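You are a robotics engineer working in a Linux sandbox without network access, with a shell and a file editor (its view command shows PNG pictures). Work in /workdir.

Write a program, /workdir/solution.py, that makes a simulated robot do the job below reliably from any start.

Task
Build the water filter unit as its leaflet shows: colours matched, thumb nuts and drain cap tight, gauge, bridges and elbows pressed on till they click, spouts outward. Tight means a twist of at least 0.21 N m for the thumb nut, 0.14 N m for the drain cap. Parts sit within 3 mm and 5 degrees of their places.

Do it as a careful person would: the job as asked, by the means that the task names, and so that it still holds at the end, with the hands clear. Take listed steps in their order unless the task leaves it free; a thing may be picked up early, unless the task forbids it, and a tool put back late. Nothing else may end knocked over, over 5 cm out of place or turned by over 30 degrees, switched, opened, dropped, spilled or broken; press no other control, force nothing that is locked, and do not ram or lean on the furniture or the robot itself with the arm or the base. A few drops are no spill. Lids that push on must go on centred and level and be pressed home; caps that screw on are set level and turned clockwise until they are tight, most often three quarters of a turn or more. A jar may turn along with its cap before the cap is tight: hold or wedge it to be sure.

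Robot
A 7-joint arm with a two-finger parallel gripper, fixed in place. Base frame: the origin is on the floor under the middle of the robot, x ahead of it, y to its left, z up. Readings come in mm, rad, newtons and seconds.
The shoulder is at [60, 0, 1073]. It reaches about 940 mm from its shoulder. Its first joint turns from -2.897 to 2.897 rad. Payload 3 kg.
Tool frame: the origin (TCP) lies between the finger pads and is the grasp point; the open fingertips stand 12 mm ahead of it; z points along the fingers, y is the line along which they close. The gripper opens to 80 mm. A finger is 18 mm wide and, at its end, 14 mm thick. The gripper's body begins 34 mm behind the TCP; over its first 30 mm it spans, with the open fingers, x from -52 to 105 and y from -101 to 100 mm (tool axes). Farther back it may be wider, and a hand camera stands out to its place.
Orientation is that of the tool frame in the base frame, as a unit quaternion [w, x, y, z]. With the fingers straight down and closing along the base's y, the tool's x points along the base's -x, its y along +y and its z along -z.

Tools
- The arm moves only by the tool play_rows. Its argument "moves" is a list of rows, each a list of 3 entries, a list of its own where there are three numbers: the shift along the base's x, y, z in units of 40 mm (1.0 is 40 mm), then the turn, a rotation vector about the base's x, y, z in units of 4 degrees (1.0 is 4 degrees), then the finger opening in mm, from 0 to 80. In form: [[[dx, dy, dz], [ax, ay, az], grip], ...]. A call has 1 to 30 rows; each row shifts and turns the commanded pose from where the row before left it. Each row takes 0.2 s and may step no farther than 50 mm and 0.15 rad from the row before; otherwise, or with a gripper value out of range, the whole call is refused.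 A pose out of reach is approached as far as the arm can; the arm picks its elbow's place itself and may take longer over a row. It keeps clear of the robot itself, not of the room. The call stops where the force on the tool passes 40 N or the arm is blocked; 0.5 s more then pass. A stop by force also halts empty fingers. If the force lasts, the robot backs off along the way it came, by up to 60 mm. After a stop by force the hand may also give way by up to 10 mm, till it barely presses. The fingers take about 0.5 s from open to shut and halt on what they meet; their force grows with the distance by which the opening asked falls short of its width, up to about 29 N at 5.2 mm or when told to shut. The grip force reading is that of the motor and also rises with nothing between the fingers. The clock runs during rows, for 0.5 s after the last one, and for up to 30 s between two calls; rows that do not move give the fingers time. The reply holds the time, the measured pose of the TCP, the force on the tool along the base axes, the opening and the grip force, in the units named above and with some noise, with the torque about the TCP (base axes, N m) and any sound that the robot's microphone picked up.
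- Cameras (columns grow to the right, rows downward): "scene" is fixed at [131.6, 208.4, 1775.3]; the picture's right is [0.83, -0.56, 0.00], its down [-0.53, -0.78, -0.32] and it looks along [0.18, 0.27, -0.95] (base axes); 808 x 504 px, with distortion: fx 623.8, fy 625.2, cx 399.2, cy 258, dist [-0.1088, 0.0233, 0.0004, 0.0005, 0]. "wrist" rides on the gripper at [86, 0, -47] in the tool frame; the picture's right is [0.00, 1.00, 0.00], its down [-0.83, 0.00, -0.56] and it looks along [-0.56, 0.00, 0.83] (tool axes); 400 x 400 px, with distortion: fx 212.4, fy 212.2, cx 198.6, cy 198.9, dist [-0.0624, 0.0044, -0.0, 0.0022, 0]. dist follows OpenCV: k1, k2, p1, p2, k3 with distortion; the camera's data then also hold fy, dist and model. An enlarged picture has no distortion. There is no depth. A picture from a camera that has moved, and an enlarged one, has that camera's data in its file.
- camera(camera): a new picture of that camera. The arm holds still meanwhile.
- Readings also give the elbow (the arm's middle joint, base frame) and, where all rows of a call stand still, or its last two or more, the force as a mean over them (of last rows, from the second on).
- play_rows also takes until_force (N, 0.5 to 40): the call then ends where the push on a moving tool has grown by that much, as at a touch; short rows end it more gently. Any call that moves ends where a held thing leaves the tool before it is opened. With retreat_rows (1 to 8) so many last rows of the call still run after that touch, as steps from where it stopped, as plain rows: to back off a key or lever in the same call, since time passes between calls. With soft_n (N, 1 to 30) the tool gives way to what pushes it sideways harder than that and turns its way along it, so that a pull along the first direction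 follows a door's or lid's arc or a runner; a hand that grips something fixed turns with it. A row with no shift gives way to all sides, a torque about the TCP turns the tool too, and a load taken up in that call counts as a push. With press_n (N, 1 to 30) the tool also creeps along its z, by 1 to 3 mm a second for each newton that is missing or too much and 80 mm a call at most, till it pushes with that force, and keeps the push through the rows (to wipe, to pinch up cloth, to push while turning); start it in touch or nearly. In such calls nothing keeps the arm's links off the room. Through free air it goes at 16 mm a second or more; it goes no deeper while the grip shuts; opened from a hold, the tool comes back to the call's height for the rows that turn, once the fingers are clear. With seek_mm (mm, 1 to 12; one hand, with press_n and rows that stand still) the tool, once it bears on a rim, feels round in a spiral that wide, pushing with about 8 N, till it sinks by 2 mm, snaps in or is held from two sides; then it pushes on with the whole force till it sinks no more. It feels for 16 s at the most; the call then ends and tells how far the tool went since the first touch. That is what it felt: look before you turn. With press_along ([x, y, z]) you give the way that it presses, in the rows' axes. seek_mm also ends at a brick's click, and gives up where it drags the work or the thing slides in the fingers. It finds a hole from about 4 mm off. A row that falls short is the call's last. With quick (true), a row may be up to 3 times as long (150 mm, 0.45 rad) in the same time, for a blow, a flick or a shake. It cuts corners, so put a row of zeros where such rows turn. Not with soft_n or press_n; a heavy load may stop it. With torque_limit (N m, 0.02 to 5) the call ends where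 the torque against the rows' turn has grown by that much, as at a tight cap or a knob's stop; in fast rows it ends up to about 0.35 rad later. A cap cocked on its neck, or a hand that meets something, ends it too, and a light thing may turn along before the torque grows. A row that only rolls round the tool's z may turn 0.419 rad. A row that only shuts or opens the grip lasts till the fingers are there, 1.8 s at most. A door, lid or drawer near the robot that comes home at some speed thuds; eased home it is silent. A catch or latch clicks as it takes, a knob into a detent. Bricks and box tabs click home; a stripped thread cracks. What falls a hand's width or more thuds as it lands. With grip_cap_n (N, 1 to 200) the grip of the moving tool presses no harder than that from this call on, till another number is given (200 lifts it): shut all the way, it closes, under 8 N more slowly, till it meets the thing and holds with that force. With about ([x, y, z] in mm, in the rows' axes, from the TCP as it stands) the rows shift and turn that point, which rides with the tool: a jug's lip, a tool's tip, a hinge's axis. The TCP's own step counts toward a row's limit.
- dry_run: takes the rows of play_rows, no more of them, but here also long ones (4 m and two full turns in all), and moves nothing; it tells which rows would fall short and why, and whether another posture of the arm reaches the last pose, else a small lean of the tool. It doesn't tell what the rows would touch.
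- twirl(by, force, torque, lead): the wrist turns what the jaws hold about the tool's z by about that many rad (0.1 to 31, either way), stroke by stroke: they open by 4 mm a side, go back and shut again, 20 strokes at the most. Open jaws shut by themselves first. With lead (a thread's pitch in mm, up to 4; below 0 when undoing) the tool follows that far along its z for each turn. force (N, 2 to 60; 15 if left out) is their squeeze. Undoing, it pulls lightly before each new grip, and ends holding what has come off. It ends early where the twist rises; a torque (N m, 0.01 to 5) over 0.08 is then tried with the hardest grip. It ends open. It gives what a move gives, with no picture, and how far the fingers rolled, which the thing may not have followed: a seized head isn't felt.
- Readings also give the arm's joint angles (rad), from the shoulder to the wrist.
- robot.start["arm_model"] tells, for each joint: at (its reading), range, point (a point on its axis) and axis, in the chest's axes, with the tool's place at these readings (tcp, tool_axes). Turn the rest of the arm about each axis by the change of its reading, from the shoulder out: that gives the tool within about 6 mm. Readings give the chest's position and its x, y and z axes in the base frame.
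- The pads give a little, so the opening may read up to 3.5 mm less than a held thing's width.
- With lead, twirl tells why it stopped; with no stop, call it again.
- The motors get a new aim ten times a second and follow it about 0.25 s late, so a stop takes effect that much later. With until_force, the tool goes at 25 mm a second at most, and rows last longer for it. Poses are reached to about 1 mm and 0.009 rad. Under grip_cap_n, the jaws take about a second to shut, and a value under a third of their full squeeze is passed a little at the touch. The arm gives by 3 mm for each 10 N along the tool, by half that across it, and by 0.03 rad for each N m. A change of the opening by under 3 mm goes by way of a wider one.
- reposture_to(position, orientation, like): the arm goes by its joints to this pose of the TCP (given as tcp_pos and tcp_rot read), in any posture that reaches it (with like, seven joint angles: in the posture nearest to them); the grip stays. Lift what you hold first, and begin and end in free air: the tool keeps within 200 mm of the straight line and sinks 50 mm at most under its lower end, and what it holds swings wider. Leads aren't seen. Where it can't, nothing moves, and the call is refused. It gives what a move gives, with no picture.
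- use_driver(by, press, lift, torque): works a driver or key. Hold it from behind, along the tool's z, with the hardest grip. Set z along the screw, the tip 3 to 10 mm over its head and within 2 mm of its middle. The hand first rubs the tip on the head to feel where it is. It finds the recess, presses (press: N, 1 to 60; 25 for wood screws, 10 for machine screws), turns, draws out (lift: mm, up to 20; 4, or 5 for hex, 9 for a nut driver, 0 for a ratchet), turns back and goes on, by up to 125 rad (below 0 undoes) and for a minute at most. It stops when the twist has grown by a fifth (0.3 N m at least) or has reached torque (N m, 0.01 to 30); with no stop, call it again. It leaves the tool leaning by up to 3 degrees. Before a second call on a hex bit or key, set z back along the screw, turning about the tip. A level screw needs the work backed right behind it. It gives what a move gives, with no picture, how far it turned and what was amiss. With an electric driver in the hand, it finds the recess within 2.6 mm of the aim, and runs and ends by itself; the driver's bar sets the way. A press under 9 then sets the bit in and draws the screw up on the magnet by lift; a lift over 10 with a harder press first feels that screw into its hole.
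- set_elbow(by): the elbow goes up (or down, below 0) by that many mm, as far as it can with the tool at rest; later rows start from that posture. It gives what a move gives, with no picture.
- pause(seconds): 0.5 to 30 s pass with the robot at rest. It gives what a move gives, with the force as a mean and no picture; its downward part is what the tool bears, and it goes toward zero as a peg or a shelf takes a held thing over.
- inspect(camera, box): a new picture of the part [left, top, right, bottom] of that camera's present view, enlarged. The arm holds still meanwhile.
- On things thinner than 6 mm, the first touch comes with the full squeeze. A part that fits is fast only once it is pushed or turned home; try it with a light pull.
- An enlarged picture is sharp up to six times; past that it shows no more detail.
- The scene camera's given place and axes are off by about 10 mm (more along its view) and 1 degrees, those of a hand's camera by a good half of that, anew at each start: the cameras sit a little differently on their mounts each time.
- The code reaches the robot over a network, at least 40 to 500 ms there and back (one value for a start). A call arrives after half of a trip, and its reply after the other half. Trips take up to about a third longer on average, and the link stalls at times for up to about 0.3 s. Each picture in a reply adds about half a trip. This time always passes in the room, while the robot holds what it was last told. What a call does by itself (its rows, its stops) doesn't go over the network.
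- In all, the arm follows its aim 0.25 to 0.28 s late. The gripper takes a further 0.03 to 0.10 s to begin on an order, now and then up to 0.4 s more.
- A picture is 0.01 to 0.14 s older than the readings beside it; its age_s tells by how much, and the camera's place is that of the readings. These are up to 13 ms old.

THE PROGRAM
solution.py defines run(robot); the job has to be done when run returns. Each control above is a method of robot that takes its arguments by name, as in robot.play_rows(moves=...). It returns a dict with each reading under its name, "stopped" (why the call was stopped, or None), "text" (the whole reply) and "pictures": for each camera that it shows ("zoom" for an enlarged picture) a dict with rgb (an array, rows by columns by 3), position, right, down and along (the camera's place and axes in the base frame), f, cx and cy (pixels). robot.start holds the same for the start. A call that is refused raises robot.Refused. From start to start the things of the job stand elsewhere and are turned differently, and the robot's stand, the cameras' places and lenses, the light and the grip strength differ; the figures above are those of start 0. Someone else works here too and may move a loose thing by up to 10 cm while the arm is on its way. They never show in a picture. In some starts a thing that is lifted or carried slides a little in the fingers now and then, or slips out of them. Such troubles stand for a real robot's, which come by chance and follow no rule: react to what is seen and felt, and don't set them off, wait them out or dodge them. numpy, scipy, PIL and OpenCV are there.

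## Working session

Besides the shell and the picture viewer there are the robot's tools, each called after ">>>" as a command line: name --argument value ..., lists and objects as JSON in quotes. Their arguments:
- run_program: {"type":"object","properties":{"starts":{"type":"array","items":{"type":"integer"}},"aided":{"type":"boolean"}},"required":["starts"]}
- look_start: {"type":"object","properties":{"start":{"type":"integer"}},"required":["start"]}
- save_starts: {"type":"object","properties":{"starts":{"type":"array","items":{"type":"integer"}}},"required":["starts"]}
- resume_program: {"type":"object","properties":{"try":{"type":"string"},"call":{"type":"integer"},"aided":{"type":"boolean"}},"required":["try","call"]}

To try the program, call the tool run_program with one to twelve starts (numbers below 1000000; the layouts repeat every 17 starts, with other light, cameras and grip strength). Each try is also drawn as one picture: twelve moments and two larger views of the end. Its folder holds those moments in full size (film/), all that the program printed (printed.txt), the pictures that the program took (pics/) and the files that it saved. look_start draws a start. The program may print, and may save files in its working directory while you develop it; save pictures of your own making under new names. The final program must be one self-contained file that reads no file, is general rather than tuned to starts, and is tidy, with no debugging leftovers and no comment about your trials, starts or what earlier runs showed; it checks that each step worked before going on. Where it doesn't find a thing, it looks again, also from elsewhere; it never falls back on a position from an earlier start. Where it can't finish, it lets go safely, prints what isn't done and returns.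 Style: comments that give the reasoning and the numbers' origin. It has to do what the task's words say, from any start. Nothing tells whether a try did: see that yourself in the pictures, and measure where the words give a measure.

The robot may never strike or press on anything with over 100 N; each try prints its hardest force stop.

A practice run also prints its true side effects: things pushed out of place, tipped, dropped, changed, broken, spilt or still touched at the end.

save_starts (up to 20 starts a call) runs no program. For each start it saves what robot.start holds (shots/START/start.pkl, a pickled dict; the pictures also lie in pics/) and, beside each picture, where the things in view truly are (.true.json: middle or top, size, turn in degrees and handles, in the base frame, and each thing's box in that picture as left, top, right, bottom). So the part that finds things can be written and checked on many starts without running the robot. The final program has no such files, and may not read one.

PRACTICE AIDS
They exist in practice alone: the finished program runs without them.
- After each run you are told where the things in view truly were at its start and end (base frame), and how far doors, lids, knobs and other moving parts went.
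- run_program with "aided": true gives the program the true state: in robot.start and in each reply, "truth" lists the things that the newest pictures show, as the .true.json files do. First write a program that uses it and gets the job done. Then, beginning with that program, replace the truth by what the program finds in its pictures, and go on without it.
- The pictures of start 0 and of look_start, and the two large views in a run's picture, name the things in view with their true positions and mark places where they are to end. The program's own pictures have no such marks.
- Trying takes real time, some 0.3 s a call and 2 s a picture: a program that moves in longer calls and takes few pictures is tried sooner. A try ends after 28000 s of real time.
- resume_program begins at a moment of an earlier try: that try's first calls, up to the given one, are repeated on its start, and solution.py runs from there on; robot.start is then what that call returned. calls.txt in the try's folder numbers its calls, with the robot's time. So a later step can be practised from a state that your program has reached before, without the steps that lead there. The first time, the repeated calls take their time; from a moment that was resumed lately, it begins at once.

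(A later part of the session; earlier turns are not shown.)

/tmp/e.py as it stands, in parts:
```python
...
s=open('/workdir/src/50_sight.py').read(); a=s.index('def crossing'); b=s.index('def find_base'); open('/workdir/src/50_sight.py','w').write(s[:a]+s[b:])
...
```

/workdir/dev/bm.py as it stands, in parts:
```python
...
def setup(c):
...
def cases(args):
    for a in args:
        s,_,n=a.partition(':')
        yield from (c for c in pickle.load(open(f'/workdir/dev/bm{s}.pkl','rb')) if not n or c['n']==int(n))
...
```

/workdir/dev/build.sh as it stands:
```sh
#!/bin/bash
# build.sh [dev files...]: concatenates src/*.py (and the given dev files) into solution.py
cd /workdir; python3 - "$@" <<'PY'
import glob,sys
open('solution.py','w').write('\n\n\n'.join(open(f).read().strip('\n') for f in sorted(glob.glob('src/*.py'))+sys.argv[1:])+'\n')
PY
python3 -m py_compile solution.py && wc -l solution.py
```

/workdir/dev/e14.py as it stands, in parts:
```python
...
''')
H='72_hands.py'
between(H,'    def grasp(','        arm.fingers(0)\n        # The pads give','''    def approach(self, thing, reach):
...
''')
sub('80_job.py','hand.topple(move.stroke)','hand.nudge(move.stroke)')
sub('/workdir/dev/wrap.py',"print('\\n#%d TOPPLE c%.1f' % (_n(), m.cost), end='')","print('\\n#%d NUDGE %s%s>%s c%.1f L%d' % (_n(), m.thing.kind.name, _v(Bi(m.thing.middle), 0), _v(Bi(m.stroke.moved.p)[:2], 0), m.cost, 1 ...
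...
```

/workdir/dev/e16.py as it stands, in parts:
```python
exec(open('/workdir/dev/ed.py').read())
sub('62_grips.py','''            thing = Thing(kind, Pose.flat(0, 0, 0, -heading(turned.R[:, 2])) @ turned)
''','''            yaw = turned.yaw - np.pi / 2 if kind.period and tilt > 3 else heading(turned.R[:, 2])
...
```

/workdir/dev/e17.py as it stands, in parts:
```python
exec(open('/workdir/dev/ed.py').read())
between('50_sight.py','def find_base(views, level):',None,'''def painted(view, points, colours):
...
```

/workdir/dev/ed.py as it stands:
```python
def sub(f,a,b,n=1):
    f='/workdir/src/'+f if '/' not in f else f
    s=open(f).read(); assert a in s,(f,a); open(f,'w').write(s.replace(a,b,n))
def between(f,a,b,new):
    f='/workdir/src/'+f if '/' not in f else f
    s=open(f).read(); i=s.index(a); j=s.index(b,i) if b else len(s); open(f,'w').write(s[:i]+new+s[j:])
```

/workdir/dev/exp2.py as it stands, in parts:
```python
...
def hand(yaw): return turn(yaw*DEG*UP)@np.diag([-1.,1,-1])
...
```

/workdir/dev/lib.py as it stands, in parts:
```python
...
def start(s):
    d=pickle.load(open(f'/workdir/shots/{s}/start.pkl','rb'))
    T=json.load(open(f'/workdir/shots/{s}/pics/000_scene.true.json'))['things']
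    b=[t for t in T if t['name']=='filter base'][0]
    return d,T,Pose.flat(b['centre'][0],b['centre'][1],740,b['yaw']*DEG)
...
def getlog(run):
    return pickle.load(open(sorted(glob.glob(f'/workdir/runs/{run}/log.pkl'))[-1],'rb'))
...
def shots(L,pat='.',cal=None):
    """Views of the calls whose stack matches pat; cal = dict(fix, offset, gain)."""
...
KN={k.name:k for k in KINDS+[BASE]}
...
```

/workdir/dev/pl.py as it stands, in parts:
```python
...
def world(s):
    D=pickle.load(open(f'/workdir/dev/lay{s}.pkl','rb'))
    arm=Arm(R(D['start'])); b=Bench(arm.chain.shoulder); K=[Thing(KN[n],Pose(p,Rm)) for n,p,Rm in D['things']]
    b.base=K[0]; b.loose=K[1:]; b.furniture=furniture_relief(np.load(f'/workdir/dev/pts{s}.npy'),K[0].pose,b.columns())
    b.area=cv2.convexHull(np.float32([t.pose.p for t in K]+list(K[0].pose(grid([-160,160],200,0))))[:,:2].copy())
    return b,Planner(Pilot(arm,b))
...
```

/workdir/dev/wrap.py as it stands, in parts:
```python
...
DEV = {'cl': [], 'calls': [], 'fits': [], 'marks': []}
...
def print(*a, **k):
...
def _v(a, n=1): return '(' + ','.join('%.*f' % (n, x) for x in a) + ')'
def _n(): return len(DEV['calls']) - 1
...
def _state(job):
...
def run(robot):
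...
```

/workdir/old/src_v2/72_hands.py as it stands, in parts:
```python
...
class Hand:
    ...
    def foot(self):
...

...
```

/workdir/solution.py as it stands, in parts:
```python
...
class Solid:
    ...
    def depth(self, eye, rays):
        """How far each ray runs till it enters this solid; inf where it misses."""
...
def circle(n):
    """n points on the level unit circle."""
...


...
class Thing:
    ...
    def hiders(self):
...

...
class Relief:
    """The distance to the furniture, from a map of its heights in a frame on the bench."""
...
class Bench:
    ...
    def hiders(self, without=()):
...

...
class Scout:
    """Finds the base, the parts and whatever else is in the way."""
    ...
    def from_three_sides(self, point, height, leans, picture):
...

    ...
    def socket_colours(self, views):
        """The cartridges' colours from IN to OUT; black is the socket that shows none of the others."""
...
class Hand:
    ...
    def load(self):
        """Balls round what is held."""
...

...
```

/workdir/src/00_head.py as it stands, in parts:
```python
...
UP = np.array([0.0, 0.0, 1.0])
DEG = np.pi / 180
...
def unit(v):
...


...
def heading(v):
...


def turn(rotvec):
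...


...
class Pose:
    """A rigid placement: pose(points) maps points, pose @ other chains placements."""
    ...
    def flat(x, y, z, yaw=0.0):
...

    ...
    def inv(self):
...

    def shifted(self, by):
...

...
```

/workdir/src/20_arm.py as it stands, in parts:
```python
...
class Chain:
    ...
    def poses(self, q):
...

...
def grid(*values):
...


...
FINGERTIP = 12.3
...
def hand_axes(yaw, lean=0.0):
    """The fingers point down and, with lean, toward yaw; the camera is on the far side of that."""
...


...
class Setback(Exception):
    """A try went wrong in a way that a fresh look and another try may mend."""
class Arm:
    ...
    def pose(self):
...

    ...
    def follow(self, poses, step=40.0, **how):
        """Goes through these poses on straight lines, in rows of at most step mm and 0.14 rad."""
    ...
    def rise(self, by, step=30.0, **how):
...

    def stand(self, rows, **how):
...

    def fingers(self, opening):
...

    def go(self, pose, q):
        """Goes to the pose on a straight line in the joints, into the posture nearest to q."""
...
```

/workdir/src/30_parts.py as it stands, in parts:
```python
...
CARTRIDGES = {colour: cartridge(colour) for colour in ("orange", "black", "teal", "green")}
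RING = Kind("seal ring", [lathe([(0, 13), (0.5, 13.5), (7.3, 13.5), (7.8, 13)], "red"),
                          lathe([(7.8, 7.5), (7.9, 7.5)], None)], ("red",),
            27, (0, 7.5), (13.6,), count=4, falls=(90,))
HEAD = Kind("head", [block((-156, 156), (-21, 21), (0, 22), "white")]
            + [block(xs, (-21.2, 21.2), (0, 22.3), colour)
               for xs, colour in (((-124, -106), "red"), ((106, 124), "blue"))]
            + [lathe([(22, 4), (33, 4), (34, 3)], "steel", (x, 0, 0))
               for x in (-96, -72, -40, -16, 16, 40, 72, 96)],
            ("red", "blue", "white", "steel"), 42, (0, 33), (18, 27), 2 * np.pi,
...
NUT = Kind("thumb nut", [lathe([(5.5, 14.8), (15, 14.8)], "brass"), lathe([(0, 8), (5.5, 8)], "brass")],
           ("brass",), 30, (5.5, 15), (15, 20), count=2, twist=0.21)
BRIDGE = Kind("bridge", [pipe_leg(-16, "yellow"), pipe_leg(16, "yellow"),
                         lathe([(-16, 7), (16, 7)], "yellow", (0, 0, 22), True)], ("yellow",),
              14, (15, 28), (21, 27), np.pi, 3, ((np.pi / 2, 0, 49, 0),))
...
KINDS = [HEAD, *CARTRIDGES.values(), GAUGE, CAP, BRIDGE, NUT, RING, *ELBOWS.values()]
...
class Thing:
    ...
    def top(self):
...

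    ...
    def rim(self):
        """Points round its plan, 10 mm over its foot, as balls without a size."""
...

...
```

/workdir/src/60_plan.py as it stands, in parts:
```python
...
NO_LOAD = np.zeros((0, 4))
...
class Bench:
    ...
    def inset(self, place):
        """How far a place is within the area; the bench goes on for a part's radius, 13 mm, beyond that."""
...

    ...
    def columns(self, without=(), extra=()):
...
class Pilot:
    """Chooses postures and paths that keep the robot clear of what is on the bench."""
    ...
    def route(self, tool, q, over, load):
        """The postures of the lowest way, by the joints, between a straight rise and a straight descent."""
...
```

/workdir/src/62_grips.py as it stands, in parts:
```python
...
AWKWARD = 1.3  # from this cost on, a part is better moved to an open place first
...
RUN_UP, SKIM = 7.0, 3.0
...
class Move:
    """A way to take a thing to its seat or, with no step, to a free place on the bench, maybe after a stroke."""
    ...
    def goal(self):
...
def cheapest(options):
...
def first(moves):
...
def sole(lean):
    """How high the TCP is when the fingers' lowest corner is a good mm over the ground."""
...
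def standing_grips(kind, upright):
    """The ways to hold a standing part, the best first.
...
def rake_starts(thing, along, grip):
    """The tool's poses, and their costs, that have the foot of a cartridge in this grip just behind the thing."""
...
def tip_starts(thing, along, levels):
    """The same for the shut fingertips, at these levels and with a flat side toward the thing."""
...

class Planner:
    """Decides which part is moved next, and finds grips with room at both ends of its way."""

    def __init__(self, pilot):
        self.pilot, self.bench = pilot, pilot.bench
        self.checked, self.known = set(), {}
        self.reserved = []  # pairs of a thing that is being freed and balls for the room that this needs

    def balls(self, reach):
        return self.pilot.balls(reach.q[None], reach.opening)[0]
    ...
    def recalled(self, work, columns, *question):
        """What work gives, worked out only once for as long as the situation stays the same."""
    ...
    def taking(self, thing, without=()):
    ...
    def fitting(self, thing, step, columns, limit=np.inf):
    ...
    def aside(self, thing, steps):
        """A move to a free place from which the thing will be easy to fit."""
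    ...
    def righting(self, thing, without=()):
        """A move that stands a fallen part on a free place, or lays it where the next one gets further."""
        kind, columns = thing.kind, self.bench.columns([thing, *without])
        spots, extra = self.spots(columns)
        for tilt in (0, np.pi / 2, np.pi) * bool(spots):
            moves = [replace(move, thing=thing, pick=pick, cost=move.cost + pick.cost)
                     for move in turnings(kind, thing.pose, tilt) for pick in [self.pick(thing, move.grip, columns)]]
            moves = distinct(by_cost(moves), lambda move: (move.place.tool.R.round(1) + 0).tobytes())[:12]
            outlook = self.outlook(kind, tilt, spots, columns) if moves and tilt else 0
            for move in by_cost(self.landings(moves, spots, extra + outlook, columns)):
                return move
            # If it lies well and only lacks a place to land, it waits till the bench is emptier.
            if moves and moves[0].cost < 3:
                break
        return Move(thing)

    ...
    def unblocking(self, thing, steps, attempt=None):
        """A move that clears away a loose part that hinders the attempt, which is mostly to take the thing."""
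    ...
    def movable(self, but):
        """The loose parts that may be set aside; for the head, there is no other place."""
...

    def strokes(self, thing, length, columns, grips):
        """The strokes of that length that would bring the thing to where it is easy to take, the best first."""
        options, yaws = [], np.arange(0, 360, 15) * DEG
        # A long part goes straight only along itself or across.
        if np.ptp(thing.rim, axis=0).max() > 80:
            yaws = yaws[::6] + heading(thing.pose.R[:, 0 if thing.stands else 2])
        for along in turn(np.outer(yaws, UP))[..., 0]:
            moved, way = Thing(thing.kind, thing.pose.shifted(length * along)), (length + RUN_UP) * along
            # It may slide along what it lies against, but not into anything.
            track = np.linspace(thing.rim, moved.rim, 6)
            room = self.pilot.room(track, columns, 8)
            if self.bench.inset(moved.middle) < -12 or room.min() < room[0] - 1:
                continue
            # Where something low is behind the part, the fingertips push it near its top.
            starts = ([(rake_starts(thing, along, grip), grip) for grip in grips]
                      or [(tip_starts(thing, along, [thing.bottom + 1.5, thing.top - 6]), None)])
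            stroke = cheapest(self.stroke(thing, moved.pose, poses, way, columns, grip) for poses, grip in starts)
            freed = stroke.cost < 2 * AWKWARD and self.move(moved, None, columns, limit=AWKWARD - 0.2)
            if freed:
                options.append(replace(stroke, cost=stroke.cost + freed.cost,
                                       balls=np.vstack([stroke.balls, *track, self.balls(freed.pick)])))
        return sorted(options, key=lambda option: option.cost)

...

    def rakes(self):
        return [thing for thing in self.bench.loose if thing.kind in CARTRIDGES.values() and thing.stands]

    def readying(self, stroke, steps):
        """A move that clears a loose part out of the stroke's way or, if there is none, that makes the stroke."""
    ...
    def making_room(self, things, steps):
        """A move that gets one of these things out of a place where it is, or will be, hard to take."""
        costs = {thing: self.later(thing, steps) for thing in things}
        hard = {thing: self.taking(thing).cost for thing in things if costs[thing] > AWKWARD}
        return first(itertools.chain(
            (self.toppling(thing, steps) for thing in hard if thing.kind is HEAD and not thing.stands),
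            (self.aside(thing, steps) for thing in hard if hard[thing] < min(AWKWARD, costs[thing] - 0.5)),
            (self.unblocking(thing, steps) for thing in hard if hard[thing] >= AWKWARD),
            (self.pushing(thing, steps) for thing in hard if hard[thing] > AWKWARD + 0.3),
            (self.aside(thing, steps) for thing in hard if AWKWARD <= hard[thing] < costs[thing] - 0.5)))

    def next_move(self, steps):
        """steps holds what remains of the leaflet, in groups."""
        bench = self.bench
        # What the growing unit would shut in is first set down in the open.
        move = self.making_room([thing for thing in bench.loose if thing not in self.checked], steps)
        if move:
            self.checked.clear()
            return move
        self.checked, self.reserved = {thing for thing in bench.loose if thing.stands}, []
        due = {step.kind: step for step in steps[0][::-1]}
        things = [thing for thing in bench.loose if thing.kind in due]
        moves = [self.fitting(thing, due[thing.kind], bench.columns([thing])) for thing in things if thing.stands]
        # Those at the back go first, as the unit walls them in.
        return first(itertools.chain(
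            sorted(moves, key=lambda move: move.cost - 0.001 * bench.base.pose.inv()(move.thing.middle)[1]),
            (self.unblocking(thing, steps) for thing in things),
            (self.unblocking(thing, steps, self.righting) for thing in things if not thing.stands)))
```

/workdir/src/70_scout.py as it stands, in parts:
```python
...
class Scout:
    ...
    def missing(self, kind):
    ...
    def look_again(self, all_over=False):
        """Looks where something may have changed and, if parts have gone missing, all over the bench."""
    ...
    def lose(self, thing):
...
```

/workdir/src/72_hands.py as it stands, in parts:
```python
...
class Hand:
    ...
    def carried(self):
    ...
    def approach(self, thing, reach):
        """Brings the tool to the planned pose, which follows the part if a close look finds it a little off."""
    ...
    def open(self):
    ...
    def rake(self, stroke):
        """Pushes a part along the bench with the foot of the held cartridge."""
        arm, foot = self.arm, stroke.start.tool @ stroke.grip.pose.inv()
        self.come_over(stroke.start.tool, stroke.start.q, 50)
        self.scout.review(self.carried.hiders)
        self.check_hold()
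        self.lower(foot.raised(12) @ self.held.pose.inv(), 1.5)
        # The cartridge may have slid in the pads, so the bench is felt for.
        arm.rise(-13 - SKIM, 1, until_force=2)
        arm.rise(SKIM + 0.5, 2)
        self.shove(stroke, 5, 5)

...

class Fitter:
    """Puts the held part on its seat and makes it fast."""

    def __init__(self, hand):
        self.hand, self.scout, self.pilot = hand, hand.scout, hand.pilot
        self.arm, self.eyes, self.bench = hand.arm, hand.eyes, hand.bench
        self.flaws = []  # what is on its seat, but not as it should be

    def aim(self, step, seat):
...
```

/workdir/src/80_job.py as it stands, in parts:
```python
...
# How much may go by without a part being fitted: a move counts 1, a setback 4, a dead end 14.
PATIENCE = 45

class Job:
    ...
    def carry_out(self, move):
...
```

```bash
cd /workdir; export OMP_NUM_THREADS=1; cat > dev/e18.py <<'E'
exec(open('/workdir/dev/ed.py').read())
sub('62_grips.py','''class Planner:
''','''def drag_starts(thing, along):
    """The same for the shut fingertips on top of the thing, to draw it along by their friction."""
    for yaw, lean, ahead in grid(np.arange(0, 360, 30) * DEG, np.array([0, -20, 20, -40, 40, -50]) * DEG, [0, 7]):
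        R = hand_axes(heading(along) + yaw, lean)
        p = thing.middle + ahead * along - R @ [9 * np.sign(-R[2, 0].round(3)), 0, FINGERTIP]
        yield Pose((*p[:2], thing.top + sole(lean)), R), 0.6 * lean ** 2 + 0.03 * ahead


class Planner:
''')
between('62_grips.py','    def strokes(self','    def rakes(self','''    def strokes(self, thing, length, columns, pusher):
        """The strokes of that length that would bring the thing to where it is easy to go on with, the best first."""
        options, yaws = [], np.arange(0, 360, 15) * DEG + self.bench.base.pose.yaw
        # A long part goes straight only along itself or across.
        if np.ptp(thing.rim, axis=0).max() > 80:
            yaws = np.arange(4) * np.pi / 2 + heading(thing.pose.R[:, 0 if thing.kind is HEAD else 2])
        for along in turn(np.outer(yaws, UP))[..., 0]:
            moved, way = Thing(thing.kind, thing.pose.shifted(length * along)), (length + RUN_UP) * along
            # It may slide along what it lies against, but not into anything.
            track = np.linspace(thing.rim, moved.rim, 6)
            room = self.pilot.room(track, columns, 8)
            if self.bench.inset(moved.middle) < -12 or room.min() < min(room[0] - 1, 3):
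                continue
            if pusher == "rake":
                starts = [(rake_starts(thing, along, grip), grip) for grip in standing_grips(CARTRIDGES["black"], False)
                          if grip.cost < 0.33 and not grip.pose.p[0]]
            elif pusher == "drag":
                starts = [(drag_starts(thing, along), None)]
            else:
                # Where something low is behind the part, the fingertips push it near its top.
                starts = [(tip_starts(thing, along, [thing.bottom + 1.5, thing.top - 6]), None)]
            stroke = cheapest(self.stroke(thing, moved.pose, poses, way, columns, grip) for poses, grip in starts)
            if stroke.cost < 2 * AWKWARD:
                freed = (self.tipping(moved, columns) if thing.kind is HEAD and not thing.stands
                         else self.move(moved, None, columns, limit=AWKWARD + (-0.2 if thing.stands else 0.3)))
                if freed:
                    options.append(replace(stroke, cost=stroke.cost + freed.cost,
                                           balls=np.vstack([stroke.balls, *track, self.balls(freed.pick)])))
        return sorted(options, key=lambda option: option.cost)

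    def pushing(self, thing, steps):
        """A move toward getting a part into the open; behind a post, a cartridge has to lengthen the fingers."""
        if thing in self.rakes():
            return Move(thing)
        fixed = self.bench.columns([thing, *self.movable(thing)])
        pushers = ["tips", "rake", "drag"] if self.rakes() and thing.kind is not HEAD else ["tips", "drag"]
        return first(self.readying(stroke, steps) for how in itertools.product(pushers, (75, 105, 45)) for stroke in
                     self.recalled(lambda: self.strokes(thing, how[1], fixed, how[0]), fixed, thing.pose, how))

    def tipping(self, thing, columns):
        """The move that tips the head from its side back onto its foot."""
        along = -unit(thing.pose.R[:, 2] * [1, 1, 0])
        moved = Thing(HEAD, Pose.flat(*(thing.pose.p + 21 * along)[:2], thing.bottom, thing.pose.yaw))
        # Pushed near its upper edge, it falls after 20 mm if it doesn't slide; the fingertips rise over its nipples.
        stroke = self.stroke(thing, moved.pose, tip_starts(thing, along, [thing.top - 9]),
                             (RUN_UP + 33) * along + 11 * UP, columns)
        if stroke.cost == np.inf or self.pilot.room(moved.rim[None], columns, 9) < 2:
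            return Move(thing)
        stroke.balls = np.vstack([stroke.balls, moved.rim])
        return Move(thing, None, stroke.start, None, stroke.cost, None, stroke)

    def toppling(self, thing, steps):
        """A move toward that."""
        move = self.tipping(thing, self.bench.columns(self.bench.loose))
        return self.readying(move.stroke, steps) if move else self.pushing(thing, steps)

''')
sub('62_grips.py','def strokes(self, thing, length, columns, pusher):','def strokes(self, thing, columns, pusher, length):')
sub('62_grips.py','self.strokes(thing, how[1], fixed, how[0])','self.strokes(thing, fixed, *how)')
between('72_hands.py','        self.shove(stroke, 5, 5)','class Fitter','''        self.shove(stroke, 5, until_force=5)

    def shove(self, stroke, step, **how):
        arm, thing = self.arm, stroke.thing
        self.scout.lose(thing)
        if not arm.follow([arm.pose.shifted(stroke.way)], step, **how):
            raise Setback(f"the {thing.kind.name} wouldn't move")
        thing.pose = stroke.moved
        arm.follow([arm.pose.shifted(RUN_UP * (UP - unit(stroke.way * [1, 1, 0])))], 5)

    def nudge(self, stroke):
        """Pushes a part along, tips it over or draws it along, with the shut fingertips."""
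        arm, thing = self.arm, stroke.thing
        on_top = stroke.start.tool.p[2] - FINGERTIP > thing.top
        self.approach(thing, stroke.start)
        if on_top:
            arm.stand(8, press_n=4, press_along=[0, 0, -1])
            self.shove(stroke, 3, press_n=4, press_along=[0, 0, -1], soft_n=10)
        else:
            self.shove(stroke, 3, until_force=8)
        arm.rise(30)


''')
E
python3 dev/e18.py; S=($(cat dev/bm_v7.txt | grep STUCK | awk '{print $2}')); S=(4:1 4:13 4:15 6:7 11:2 11:15 13:7 13:12 15:1 15:15 16:0 1:8 1:9 3:6 3:9 3:17 3:18 5:16 7:14 12:12 12:21 14:13 6:12 9:15 15:14 10:17); (python3 dev/bm.py ${S[@]:0:12} > dev/a.txt 2>&1 &) ; timeout 560 python3 dev/bm.py ${S[@]:12} > dev/b.txt 2>&1; sleep 20; cat dev/a.txt dev/b.txt
```

```text
STUCK 4:1 cart(157,76,22)t90 f0 7s a0.3
OK    4:13 ring(-114,-3,29)t0 f8 2s N2.6 t0.3
OK    4:15 head(21,-122,21)t90 f10 1s a0.5 a0.2 N0.5 N0.1
OK    6:7 cart(48,107,22)t90 f5 5s a0.5 N0.8 t0.2
STUCK 11:2 brid(213,-101,8)t90 f0 0s
OK    11:15 nut(124,-24,33)t180 f12 31s a0.3 N1.4 t3.1 t1.0
STUCK 13:7 cart(50,125,22)t90 f5 1s
OK    13:12 head(-46,-91,21)t90 f10 1s a0.4 a0.3 N0.1 N0.1
STUCK 15:1 cart(144,117,22)t90 f0 3s
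OK    1:9 ring(-135,-10,29)t0 f7 3s N1.1 t0.1
OK    3:6 cart(-37,130,22)t90 f5 8s N2.6 t1.6 t0.1
OK    3:9 ring(-131,5,29)t0 f8 2s N2.0 t0.1
STUCK 3:17 elbo(83,82,8)t90 f16 3s
OK    3:18 elbo(-105,-27,41)t180 f17 23s N0.7 t3.2 t1.5
OK    5:16 head(-56,-115,21)t90 f10 1s a0.2 a0.2 a0.3 a0.1 N0.6 N0.1
STUCK 7:14 cart(41,95,22)t90 f5 1s
STUCK 12:12 cart(156,148,22)t90 f5 1s
OK    12:21 brid(-15,-34,41)t0 f14 2s N0.6 t0.2
OK    14:13 head(-16,-107,21)t90 f10 5s a0.3 a0.6 a0.6 N0.8 N0.1
OK    6:12 head(-40,-85,21)t90 f10 0s a0.6 N1.0
OK    9:15 head(28,-89,21)t90 f10 0s a0.0 a0.1 N0.9 N0.0
OK    15:14 head(-38,-54,47)t90 f10 0s N0.6 N0.6
OK    10:17 head(-24,-106,21)t90 f10 1s a0.2 a0.5 N0.7 N0.1
```

```bash
cd /workdir; cat dev/a.txt dev/b.txt | grep STUCK; pgrep -af bm.py; grep -n 'def drag_starts\|def tipping\|def painted' src/*.py
```

```text
STUCK 4:1 cart(157,76,22)t90 f0 7s a0.3
STUCK 11:2 brid(213,-101,8)t90 f0 0s
STUCK 13:7 cart(50,125,22)t90 f5 1s
STUCK 15:1 cart(144,117,22)t90 f0 3s
STUCK 16:0 cart(86,119,22)t90 f0 2s
STUCK 1:8 ring(-106,-14,29)t0 f6 2s
STUCK 3:17 elbo(83,82,8)t90 f16 3s
STUCK 7:14 cart(41,95,22)t90 f5 1s
STUCK 12:12 cart(156,148,22)t90 f5 1s
src/50_sight.py:106:def painted(view, points, colours):
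src/62_grips.py:209:def drag_starts(thing, along):
src/62_grips.py:484:    def tipping(self, thing, columns):
```

```bash
cd /workdir; export OMP_NUM_THREADS=1; cat dev/q12.py | head -20; cat > dev/q16.py <<'E'
exec(open('/workdir/dev/bm.py').read().split("\nif __name__")[0])
for c in cases(sys.argv[1:]):
    b,P,steps=setup(c); th=b.loose[-1]; Bi=b.base.pose.inv(); print(c['s'],c['n'],th.kind.name,'axis',(Bi.R@th.pose.R[:,2]),'take',P.taking(th).cost,'alone',P.taking(th,P.movable(th)).cost,'right',P.righting(th,P.movable(th)).cost)
    fixed=b.columns([th,*P.movable(th)]); s0=Planner.stroke
    def st(self,thing,moved,starts,way,columns,grip=None):
        r=s0(self,thing,moved,starts,way,columns,grip); k=(round(heading(Bi.R@way)/DEG),round(np.linalg.norm(way)))
        LOG[k]=min(LOG.get(k,(9,9)),(round(float(r.cost),1),round(float(self.move(Thing(thing.kind,moved),None,columns).cost),1) if r.cost<9 else 0)); return r
    Planner.stroke=st
    for pusher in ('tips','rake','drag'):
        LOG={}
        for L in (45,75,105,150): P.strokes(th,fixed,pusher,L)
        print('  ',pusher,len(LOG),{k:v for k,v in LOG.items() if v[0]<9}, sorted({k[0] for k in LOG}))
    Planner.stroke=s0
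E
python3 dev/q16.py 4:1 15:1 16:0 11:2 1:8 13:7 7:14 12:12| cut -c1-420; python3 dev/q12.py 4:1 15:1 16:0 11:2 13:7 7:14
```

```text
exec(open('/workdir/dev/bm.py').read().split("\nif __name__")[0])
exec('def plan_view'+open('/workdir/dev/sk.py').read().split('def plan_view')[1].split('CASES=')[0])
ims=[]
for c in cases(sys.argv[1:]):
    b,P,steps=setup(c); Bi=b.base.pose.inv(); t=b.loose[-1]; cols=b.columns([t])
    spots=list(itertools.islice(P.free_places(t),12)); S=[Pose.flat(*p,y) for p in spots for y in SPOT_YAWS]
    print(c['s'],c['n'],t.kind.name,Bi(t.middle).round(),'take %.1f'%P.taking(t).cost,'alone %.1f'%P.taking(t,b.loose).cost,'spots',len(spots),*([] if t.stands else ['picks',[sum(P.pick(t,m.grip,cols).cost<np.inf for m in turnings(t.kind,t.pose,a)) for a in (0,np.pi/2,np.pi)],'outlook',[round(P.outlook(t.kind,a,S,cols).min(),1) for a in (np.pi/2,np.pi)[:1+(180 in t.kind.falls)]]]),flush=True)
    ims.append(plan_view(b,P,'%d:%d'%(c['s'],c['n']),[(t.middle+[60,60,0],t.middle+[12,12,0])]))
tile(ims,3)
4 1 orange cartridge axis [ 0.62 -0.78  0.  ] take inf alone 0.6073627729886485 right 2.171258299054356
   tips 7 {(128, 82): (1.0, 0.0), (128, 112): (1.1, 0.0)} [-52, 38, 128]
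   rake 7 {} [-52, 38, 128]
   drag 7 {(128, 82): (0.7, 0.0)} [-52, 38, 128]
15 1 teal cartridge axis [ 0.39 -0.92  0.  ] take 1.4452396538692531 alone 1.4452396538692531 right 1.5084749699958722
   tips 4 {} [23, 113]
   rake 4 {(23, 52): (0.4, 3.8)} [23, 113]
   drag 4 {} [23, 113]
16 0 orange cartridge axis [-0.99 -0.14  0.  ] take inf alone inf right inf
   tips 5 {(8, 52): (0.4, inf)} [-172, 8]
   rake 5 {(8, 52): (0.0, inf)} [-172, 8]
   drag 5 {(-172, 52): (0.3, 2.8), (-172, 82): (0.7, 3.8)} [-172, 8]
11 2 bridge axis [-0.16  0.99  0.  ] take 0.32913726497493745 alone 0.01149473271520154 right 1.5997106740913185
   tips 17 {(75, 52): (0.1, 0.1), (90, 52): (0.1, 0.0), (105, 52): (0.1, 0.0), (120, 52): (0.1, 0.1), (-120, 52): (0.2, 0.1), (-105, 52): (0.1, 0.0), (-90, 52): (0.1, 0.0), (75, 82): (0.1, 0.0), (90, 82): (0.1, 0.0), (105, 82): (0.1, 0.1), (-120, 82): (0.3, 0.0), (-105, 82): (0.1, 0.1), (75, 112): (0.1, 0.4), (90, 112): (0.1, 0.5), (-120, 112): (0.3, 0.0), (-105, 112): (0.1, 0.0)} [-120, -105, -90, 75, 90, 105, 120]
   rake 17 {(75, 52): (0.0, 0.1), (90, 52): (0.0, 0.0), (105, 52): (0.0, 0.0), (120, 52): (0.0, 0.1), (-120, 52): (0.0, 0.1), (-105, 52): (0.0, 0.0), (-90, 52): (0.0, 0.0), (75, 82): (0.0, 0.0), (90, 82): (0.0, 0.0), (105, 82): (0.0, 0.1), (-120, 82): (0.0, 0.0), (-105, 82): (0.0, 0.1), (75, 112): (0.0, 0.4), (90, 112): (0.0, 0.5), (-120, 112): (0.0, 0.0), (-105, 112): (0.0, 0.0), (90, 157): (0.0, 0.4)} [-120, -105, 
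   drag 17 {(-120, 52): (0.1, 0.1), (-105, 52): (0.1, 0.0), (-90, 52): (0.1, 0.0), (-120, 82): (0.1, 0.0), (-105, 82): (0.1, 0.1), (-120, 112): (0.1, 0.0), (-105, 112): (0.1, 0.0)} [-120, -105, -90, 75, 90, 105, 120]
1 8 seal ring axis [0. 0. 1.] take inf alone inf right inf
   tips 29 {} [-165, -150, -135, -120, -105, -90, -75, 165, 180]
   rake 29 {} [-165, -150, -135, -120, -105, -90, -75, 165, 180]
   drag 29 {} [-165, -150, -135, -120, -105, -90, -75, 165, 180]
13 7 orange cartridge axis [-0.92  0.39  0.  ] take inf alone inf right inf
   tips 2 {} [157]
   rake 2 {} [157]
   drag 2 {} [157]
7 14 orange cartridge axis [-0.99  0.1   0.  ] take inf alone inf right inf
   tips 5 {} [84, 174]
   rake 5 {(174, 52): (1.1, inf), (174, 82): (1.1, inf), (174, 112): (1.1, 4.0), (174, 157): (1.1, 2.1)} [84, 174]
   drag 5 {} [84, 174]
12 12 orange cartridge axis [-0.94  0.34  0.  ] take inf alone inf right inf
   tips 4 {} [-110, -20, 160]
   rake 4 {(160, 52): (0.2, inf), (-20, 52): (0.8, inf), (160, 82): (0.2, inf)} [-110, -20, 160]
   drag 4 {} [-110, -20, 160]
4 1 orange cartridge [157.  77.  22.] take inf alone 0.6 spots 12 picks [0, 0, 0] outlook [np.float64(0.6)]
15 1 teal cartridge [144. 117.  22.] take 1.4 alone 1.4 spots 7 picks [0, np.int64(26), 0] outlook [np.float64(1.9)]
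16 0 orange cartridge [ 87. 119.  22.] take inf alone inf spots 8 picks [0, 0, 0] outlook [np.float64(1.5)]
11 2 bridge [ 213. -101.    8.] take 0.3 alone 0.0 spots 12 picks [np.int64(8), np.int64(894), np.int64(67)] outlook [np.float64(2.1), np.float64(2.6)]
13 7 orange cartridge [ 51. 125.  22.] take inf alone inf spots 12 picks [0, 0, 0] outlook [np.float64(0.0)]
7 14 orange cartridge [42. 96. 22.] take inf alone inf spots 12 picks [0, 0, 0] outlook [np.float64(1.7)]
```

View /workdir/dev/t.png

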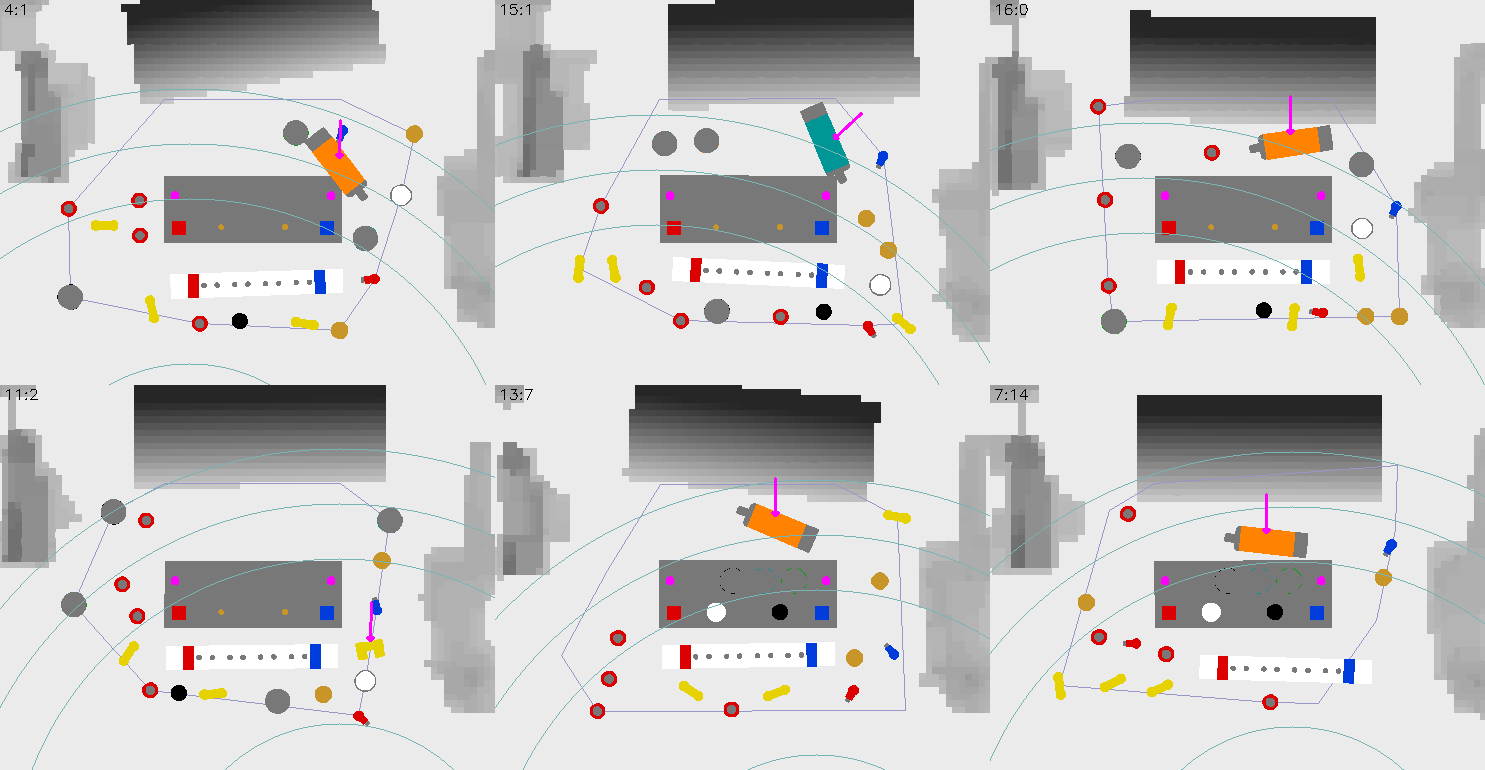

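```bash
cd /workdir; export OMP_NUM_THREADS=1; cat > dev/e19.py <<'E'
exec(open('/workdir/dev/ed.py').read())
sub('62_grips.py','            if moves and moves[0].cost < 3:','            if tilt and moves and moves[0].cost < 3:')
sub('62_grips.py','''    def strokes(self, thing, columns, pusher, length):
        """The strokes of that length that would bring the thing to where it is easy to go on with, the best first."""''','''    def strokes(self, thing, columns, limit, pusher, length):
        """The strokes of that length after which the thing would cost less than limit to take, the best first."""''')
sub('62_grips.py','limit=AWKWARD + (-0.2 if thing.stands else 0.3)))','limit=limit))')
sub('62_grips.py','''        return first(self.readying(stroke, steps) for how in itertools.product(pushers, (75, 105, 45)) for stroke in
                     self.recalled(lambda: self.strokes(thing, fixed, *how), fixed, thing.pose, how))
''','''        limits = [AWKWARD - 0.2] + [3 * AWKWARD] * (not self.move(thing, None, fixed))
        return first(self.readying(stroke, steps) for how in itertools.product(limits, pushers, (75, 105, 45))
                     for stroke in self.recalled(lambda: self.strokes(thing, fixed, *how), fixed, thing.pose, how))
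''')
sub('62_grips.py','''            (self.aside(thing, steps) for thing in hard if AWKWARD <= hard[thing] < costs[thing] - 0.5)))
''','''            (self.aside(thing, steps) for thing in hard if AWKWARD <= hard[thing] < costs[thing] - 0.5),
            (self.unblocking(thing, steps, self.righting) for thing in hard
             if not thing.stands and thing.kind is not HEAD)))
''')
sub('62_grips.py','''            (self.unblocking(thing, steps) for thing in things),
            (self.unblocking(thing, steps, self.righting) for thing in things if not thing.stands)))''','''            (self.unblocking(thing, steps) for thing in things)))''')
E
python3 dev/e19.py; cat > dev/x_drop2.py <<'E'
# dev only: lets parts fall on purpose during the job, to practise the recovery; tries a drag
_adv, _travel, _t0 = Job.advance, Pilot.travel, _time.time()
DROPS = {'n': 0, 'armed': False, 'dragged': False, 'dead': 0, 'kinds': []}
def _adv2(job):
    b = job.bench
    seed = int(abs(DEV['start']['joint angles'][0] + DEV['start']['force'][0]) * 1e4)
    rng = DROPS.setdefault('rng', np.random.default_rng(seed)); DROPS.setdefault('from', rng.choice([0, 2, 6, 6, 10, 10]))
    if _time.time() - _t0 > 41 * 60: print('\n** TIME', end=''); job.patience = 0; return
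    if not DROPS['dragged'] and DROPS['from'] <= 6:
        DROPS['dragged'] = True
        for t in rng.permutation([t for t in b.loose if t.kind in (RING, NUT, BRIDGE)]):
            k = job.planner.strokes(t, b.columns([t]), 1.1, 'drag', 45)
            if k and k[0].cost < 1:
                DEV['marks'].append(_state(job)); print('\n** DRAG TEST', end='')
                job.carry_out(Move(t, None, k[0].start, None, k[0].cost, None, k[0])); return job.scout.look_again()
    trouble = any(not t.stands for t in b.loose) or any(job.scout.missing(k) for k in KINDS)
    DROPS['armed'] = not trouble and len(b.fitted) >= DROPS['from']
    try: _adv(job)
    except Setback as e:
        DROPS['dead'] += 'no way to go on' in str(e)
        if DROPS['dead'] > 1: job.patience = 0
        raise
    finally: DROPS['armed'] = False
def _travel2(p, tool, q, over=0, load=NO_LOAD):
    held = DEV['job'].hand.held
    if held and DROPS['armed']:
        DROPS['armed'] = False; rng, arm = DROPS['rng'], p.arm; name = held.kind.name.split()[-1]
        if DROPS['kinds'].count(name) < 1 + (name in ('cartridge', 'ring', 'elbow', 'bridge')) and rng.random() < .75:
            DROPS['kinds'].append(name); postures = p.route(tool, q, over, load); way = p.chain.poses(postures)
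            rise = way[0].p[2] - arm.pose.p[2]; want = rng.uniform(60, 260)
            arm.rise(max(min(rise, want), 1))
            if want > rise and len(postures) > 1:
                far = np.linalg.norm(way[1].p - way[0].p); mid = postures[0] + min((want - rise + 20) / (far + 1), 1) * (postures[1] - postures[0])
                arm.go(p.chain.poses(mid[None])[0], mid)
            print('\n** #%d DROPPING' % _n(), held.kind.name, _v(p.bench.base.pose.inv()(DEV['job'].hand.carried.middle), 0), end='')
            arm.fingers(arm.width + 12); arm.stand(2); arm.rise(30); arm.fingers(0)
            raise Setback('dropped on purpose')
    return _travel(p, tool, q, over, load)
Job.advance, Pilot.travel = _adv2, _travel2
E
(python3 dev/bm.py 4:1 15:1 16:0 11:2 2:5 > dev/a.txt 2>&1 &) ; timeout 300 python3 dev/pl.py 2 5 7 8 9 16 1 10 > dev/b.txt 2>&1;  cat dev/a.txt dev/b.txt
```

```text
STUCK 4:1 cart(157,76,22)t90 f0 30s a0.3 a0.4
2; 24s; nut(197,-2)>(-150,-105) 1.1+0.3 SW; cart(66,121)>(-74,-195) 0.0+0.0; nut(214,144)>(-255,-165) 0.9+0.0 L20 s-1.2; cart(252,82)>(-270,-89) 0.0+0.0; cart(-74,-195)>(-74,-195) 0.0+0.0 L20; RAKE gauge(227,234)>(227,159) c1.6 L35 slant15; cap(5,101) 0.5+0.5 s0.4
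5; 18s; brid(-16,140)>(-105,-179) 0.9+0.0 L10; nut(61,131)>(194,-194) 0.3+0.0 L10; cart(266,41)>(-285,90) 0.0+0.1 L20; cart(261,103)>(254,-75) 0.2+0.0 L30; cart(-245,188)>(-245,188) 0.0+0.0 L10; RAKE thumb nut(159,100)>(87,120) c1.4 L10 slant0; nut(87,120)>(119,-179) 0.4+0.0 L10; head(-29,-106) 0.8+0.0 SW
7; 34s; nut(99,113)>(-285,-15) 0.7+0.0 s-0.8; elbo(202,12)>(-195,-90) 0.6+0.0 L10 s0.4; cart(278,117)>(-270,45) 0.0+0.0; nut(178,126)>(255,30) 0.8+0.0 L10; elbo(201,76)>(270,90) 0.2+0.2 L20; cart(-29,119)>(225,120) 0.0+0.0; cart(-242,152)>(-315,-105) 0.0+0.0; cart(-270,45)>(90,135) 0.0+0.0; cart(225,120)>(225,120) 0.0+0.0; RAKE seal ring(-136,125)>(-209,144) c0.3 L0 slant0
8; 34s; cart(186,165)>(269,-90) 0.1+0.0 L20; cart(240,59)>(45,-194) 0.0+0.0; nut(148,96)>(-89,-194) 1.1+0.0 L10 s-1.2; cart(269,-90)>(-284,-14) 0.0+0.0; elbo(212,-8)>(269,-90) 0.3+0.0; cart(-237,-139)>(-237,-139) 0.0+0.0 L20; RAKE drain cap(255,162)>(150,162) c1.4 L35 slant15; cap(150,162)>(225,-45) 0.7+0.2 L20 s-0.8
9; 26s; cart(242,-17)>(60,-209) 0.0+0.0; cart(36,136)>(-254,-134) 0.1+0.0; nut(102,95)>(-59,-179) 0.6+0.1 s-0.4; cart(60,-209)>(60,-209) 0.0+0.0 L30; RAKE thumb nut(211,150)>(139,169) c1.1 L30 slant0; nut(139,169)>(239,-29) 0.5+0.3 L30 s-0.4
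16; 12s; cart(79,108)>(-45,-195) 0.1+0.0; cap(37,-184)>(269,-90) 0.2+0.0 L10; cart(-209,95)>(-209,95) 0.0+0.0; RAKE seal ring(-56,102)>(15,83) c0.8 L0 slant0; ring(15,83)>(-239,-75) 0.4+0.0 L10 s0.4; ring(-263,186) 0.8+0.0 L20 SW
1; 6s; nut(178,158)>(135,-120) 0.1+0.1 L20; nut(228,234)>(-285,-90) 0.2+0.1 L20; head(-73,-112) 1.4+0.0
10; 35s; cart(219,252)>(-120,-195) 0.8+0.0 L40 s-0.8; cart(45,127)>(-254,105) 0.0+0.0; elbo(102,98)>(-300,-30) 0.6+0.0 L10; cart(-254,105)>(-210,150) 0.0+0.0; cart(-200,45)>(-90,150) 0.0+0.0 L20; brid(-310,54)>(-300,30) 0.0+0.3; cap(194,180)>(-284,75) 1.5+0.1 L10 s-1.2 SW; head(-39,-107) 1.2+0.0; nut(215,7) 1.3+0.0 s0.4 SW
```

```bash
cd /workdir; sleep 30; cat dev/a.txt; pgrep -af bm.py
```

```text
STUCK 4:1 cart(157,76,22)t90 f0 30s a0.3 a0.4
```

```bash
cd /workdir; export OMP_NUM_THREADS=1; pkill -f dev/bm.py; cat > dev/e20.py <<'E'
exec(open('/workdir/dev/ed.py').read())
between('40_room.py','    size = balls[..., 3:] + reach','\n\nclass Relief','''    size, least = balls[..., 3:] + reach, np.full(len(balls), reach, float)
    low, high = (balls[..., :3] - size).min(1)[:, None], (balls[..., :3] + size).max(1)[:, None]
    span = np.hypot(columns[:, 3:4], columns[:, 4:5]) + columns[:, 5:6]
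    near = np.all((columns[:, :2] + span > low[..., :2]) & (columns[:, :2] - span < high[..., :2]), 2)
    sets, near = np.nonzero(near & (columns[:, 6] > low[..., 2]))
    x, y, yaw, a, b, r, top = columns[near].T[..., None]
    balls = balls.astype(np.float32)[sets]
    dx, dy, dz = balls[..., 0] - x, balls[..., 1] - y, balls[..., 2] - top
    u = np.abs(dx * np.cos(yaw) + dy * np.sin(yaw)) - a
    v = np.abs(dy * np.cos(yaw) - dx * np.sin(yaw)) - b
    side = np.hypot(np.maximum(u, 0), np.maximum(v, 0)) + np.minimum(np.maximum(u, v), 0) - r
    gap = np.hypot(np.maximum(side, 0), np.maximum(dz, 0)) + np.minimum(np.maximum(side, dz), 0)
    np.minimum.at(least, sets, np.min(gap - balls[..., 3], axis=1))
    return least
''')
E
python3 dev/e20.py; (timeout 200 python3 dev/bm.py 15:1 > dev/a.txt 2>&1 &) ; timeout 200 python3 dev/bm.py 16:0 11:2 2:5 4:1;  python3 dev/pl.py 9; cat dev/a.txt
```

```text
OK    16:0 cart(86,119,22)t90 f0 11s a0.4 a2.4 N4.5 t6.1 t0.9
OK    11:2 brid(213,-101,8)t90 f0 3s t2.9 t3.2 t1.2
OK    2:5 gaug(204,166,14)t180 f0 9s t6.6 t2.2 t2.2
STUCK 4:1 cart(157,76,22)t90 f0 24s a0.3 a0.4
9; 21s; cart(242,-17)>(60,-209) 0.0+0.0; cart(36,136)>(-254,-134) 0.1+0.0; nut(102,95)>(-59,-179) 0.6+0.1 s-0.4; cart(60,-209)>(60,-209) 0.0+0.0 L30; RAKE thumb nut(211,150)>(139,169) c1.1 L30 slant0; nut(139,169)>(239,-29) 0.5+0.3 L30 s-0.4
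```

```bash
cd /workdir; export OMP_NUM_THREADS=1; cat > dev/q17.py <<'E'
exec(open('/workdir/dev/bm.py').read().split("\nif __name__")[0])
import cProfile,pstats
c=next(cases([sys.argv[1]])); b,P,steps=setup(c); th=b.loose[-1]; Bi=b.base.pose.inv()
r0=Planner.righting
def r1(s,t,w=()):
    t0=time.time(); m=r0(s,t,w); print('  righting',len(w),m.cost,'%.1fs'%(time.time()-t0),flush=True); return m
Planner.righting=r1
cProfile.run('m=P.making_room([th],steps)','/tmp/p'); pstats.Stats('/tmp/p').sort_stats('tottime').print_stats(8)
print(m.thing.kind.name,Bi(m.thing.middle),Bi(m.goal.p))
E
timeout 100 python3 dev/q17.py 15:1 | cut -c1-150; cat dev/a.txt
```

```text
  righting 0 inf 1.8s
  righting 6 3.1406420498345478 2.5s
  righting 0 inf 1.5s
  righting 5 4.082738321237626 2.9s
  righting 5 4.082738321237626 2.7s
  righting 5 3.1406420498345478 2.9s
  righting 4 3.1406420498345478 2.8s
  righting 3 3.1406420498345478 2.9s
  righting 2 3.1406420498345478 2.8s
Tue Dec 22 14:48:06 2026    /tmp/p

         16355033 function calls (16321382 primitive calls) in 23.788 seconds

   Ordered by: internal time
   List reduced from 308 to 8 due to restriction <8>

   ncalls  tottime  percall  cumtime  percall filename:lineno(function)
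    10067    2.704    0.000    4.692    0.000 /workdir/src/40_room.py:28(gaps)
   234454    2.054    0.000    2.054    0.000 {method 'reduce' of 'numpy.ufunc' objects}
   925258    1.879    0.000    2.012    0.000 /workdir/src/00_head.py:63(__call__)
   892749    1.495    0.000    4.213    0.000 /workdir/src/00_head.py:66(__matmul__)
    24890    1.362    0.000    2.125    0.000 /workdir/src/20_arm.py:21(forward)
  2508676    1.358    0.000    1.358    0.000 {built-in method numpy.array}
    10062    1.305    0.000    1.305    0.000 {built-in method scipy.ndimage._nd_image.geometric_transform}
     1911    1.134    0.001    5.409    0.003 /workdir/src/20_arm.py:49(solve)


thumb nut [215.18 -17.36   7.5 ] [-195.  -90.    0.]
STUCK 15:1 cart(144,117,22)t90 f0 153s a0.0 a0.0 a0.0 a0.0 a0.0 a0.0 a0.0 a0.0 a0.0
```

```bash
cd /workdir; export OMP_NUM_THREADS=1; cat > dev/e21.py <<'E'
exec(open('/workdir/dev/ed.py').read())
between('62_grips.py','    def next_move(self',None,'''    def building(self, steps):
        """A move toward fitting a part that is due; those at the back go first, as the unit walls them in."""
        bench, due = self.bench, {step.kind: step for step in steps[0][::-1]}
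        things = [thing for thing in bench.loose if thing.kind in due]
        moves = [self.fitting(thing, due[thing.kind], bench.columns([thing])) for thing in things if thing.stands]
        moves.sort(key=lambda move: move.cost - 0.001 * bench.base.pose.inv()(move.thing.middle)[1])
        return first(moves) or first(self.unblocking(thing, steps) for thing in things)

    def next_move(self, steps):
        """steps holds what remains of the leaflet, in groups."""
        # What the growing unit would shut in is first set down in the open. If that takes more
        # moves than there are parts, the bench is too full for it, and building makes room.
        move = self.detours > 18 and self.building(steps)
        move = move or self.making_room([thing for thing in self.bench.loose if thing not in self.checked], steps)
        self.checked = set() if move else {thing for thing in self.bench.loose if thing.stands}
        move = move or self.building(steps)
        self.detours += 1
        if move.step or not move:
            self.detours, self.reserved = 0, []
        return move
''')
sub('62_grips.py','self.checked, self.known = set(), {}','self.checked, self.known, self.detours = set(), {}, 0')
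sub('80_job.py','PATIENCE = 45','PATIENCE = 70')
E
python3 dev/e21.py; (python3 dev/pl.py 0 3 4 6 > dev/a.txt &); python3 dev/pl.py 11 12 13 14 15; cat dev/a.txt; awk 'length>120{print FILENAME": "FNR}' src/*.py; dev/build.sh dev/wrap.py dev/x_drop2.py; python3 -m pyflakes solution.py 2>&1 | head; cat > dev/q18.py <<'E'
# smoke test of the viewpoints' code without a robot
exec(open('/workdir/dev/pl.py').read().split("if __name__")[0])
b,P=world(12); D=pickle.load(open('/workdir/runs/034_start46/marks.pkl','rb'))[1]
T=lambda t:Thing(KN[t[0]],Pose(t[1],t[2])); b.base=T(D['base']); b.loose=[T(t) for t in D['loose']]; b.furniture=Relief(Pose(*D['furniture'][:2]),D['furniture'][2])
e=object.__new__(Eyes); e.mount=Pose(*D['mount']); S=Scout(e,P.pilot); at=[]
P.pilot.travel=lambda tool,q:at.append(tool); pt=b.base.pose([176,166,9]); t=time.time()
def pic():
    eye=at[-1](e.mount.p); return b.base.pose.inv()(eye).round(),(np.min([s.depth(eye,pt+12*circle(6)-eye) for s in b.hiders()],0)<.85).sum()
print(S.from_three_sides(pt,220,(0,-8,-16,-25),pic),time.time()-t)
L=getlog('034_start46'); V=shots(L,'wide survey',L['survey']); print(len(V),S.socket_colours(V))
E
python3 dev/q18.py
```

```text
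11; 8s; cap(-96,162)>(-135,-180) 0.3+0.0 L30 s0.4; cart(131,108)>(45,-195) 0.0+0.0; brid(49,121)>(210,-90) 0.3+0.1
12; 15s; cap(96,132)>(-285,-14) 1.0+0.0 L10; nut(-60,126)>(0,-210) 0.9+0.0 L20 s0.8; elbo(28,120)>(134,-180) 0.1+0.0; cart(-200,108)>(-254,-89) 0.0+0.0; brid(-298,102)>(-254,120) 0.0+0.0; cap(-285,-14)>(225,-179) 0.3+0.1 L10; ring(-108,101)>(-134,-194) 1.0+0.1 L20; head(-15,-109) 1.0+0.0
13; 5s; cap(228,92)>(-195,-165) 0.8+0.0 L20; ring(-32,104)>(-30,-210) 0.2+0.0 L10 s0.4
14; 8s; cap(6,117)>(195,-120) 0.6+0.0 L10; nut(137,108)>(-255,15) 0.7+0.0 L20; elbo(229,-16)>(30,-180) 0.0+0.3 L20
15; 10s; nut(248,43)>(254,-75) 0.1+0.0 L30; cart(160,125)>(-194,-89) 0.1+0.0 L10; nut(215,-17)>(-285,-45) 0.0+0.0; elbo(245,96)>(194,-59) 0.6+0.4 L30 s0.4
0; 15s; brid(20,142)>(180,-104) 0.0+0.0 L10; brid(-74,144)>(-164,-194) 0.3+0.3 L10; nut(92,122)>(-254,60) 0.0+0.0 L20; ring(-222,117)>(59,165) 0.5+0.0 s-0.8; head(-34,-116) 1.0+0.0
3; 7s; nut(268,99)>(-60,-195) 0.3+0.2 L20
2929 solution.py
python3.13: No module named pyflakes
[(array([ 44.,  50., 268.]), np.int64(0)), (array([218., 187., 299.]), np.int64(0))] 0.15030813217163086
24 ('orange', 'black', 'teal', 'green')
```

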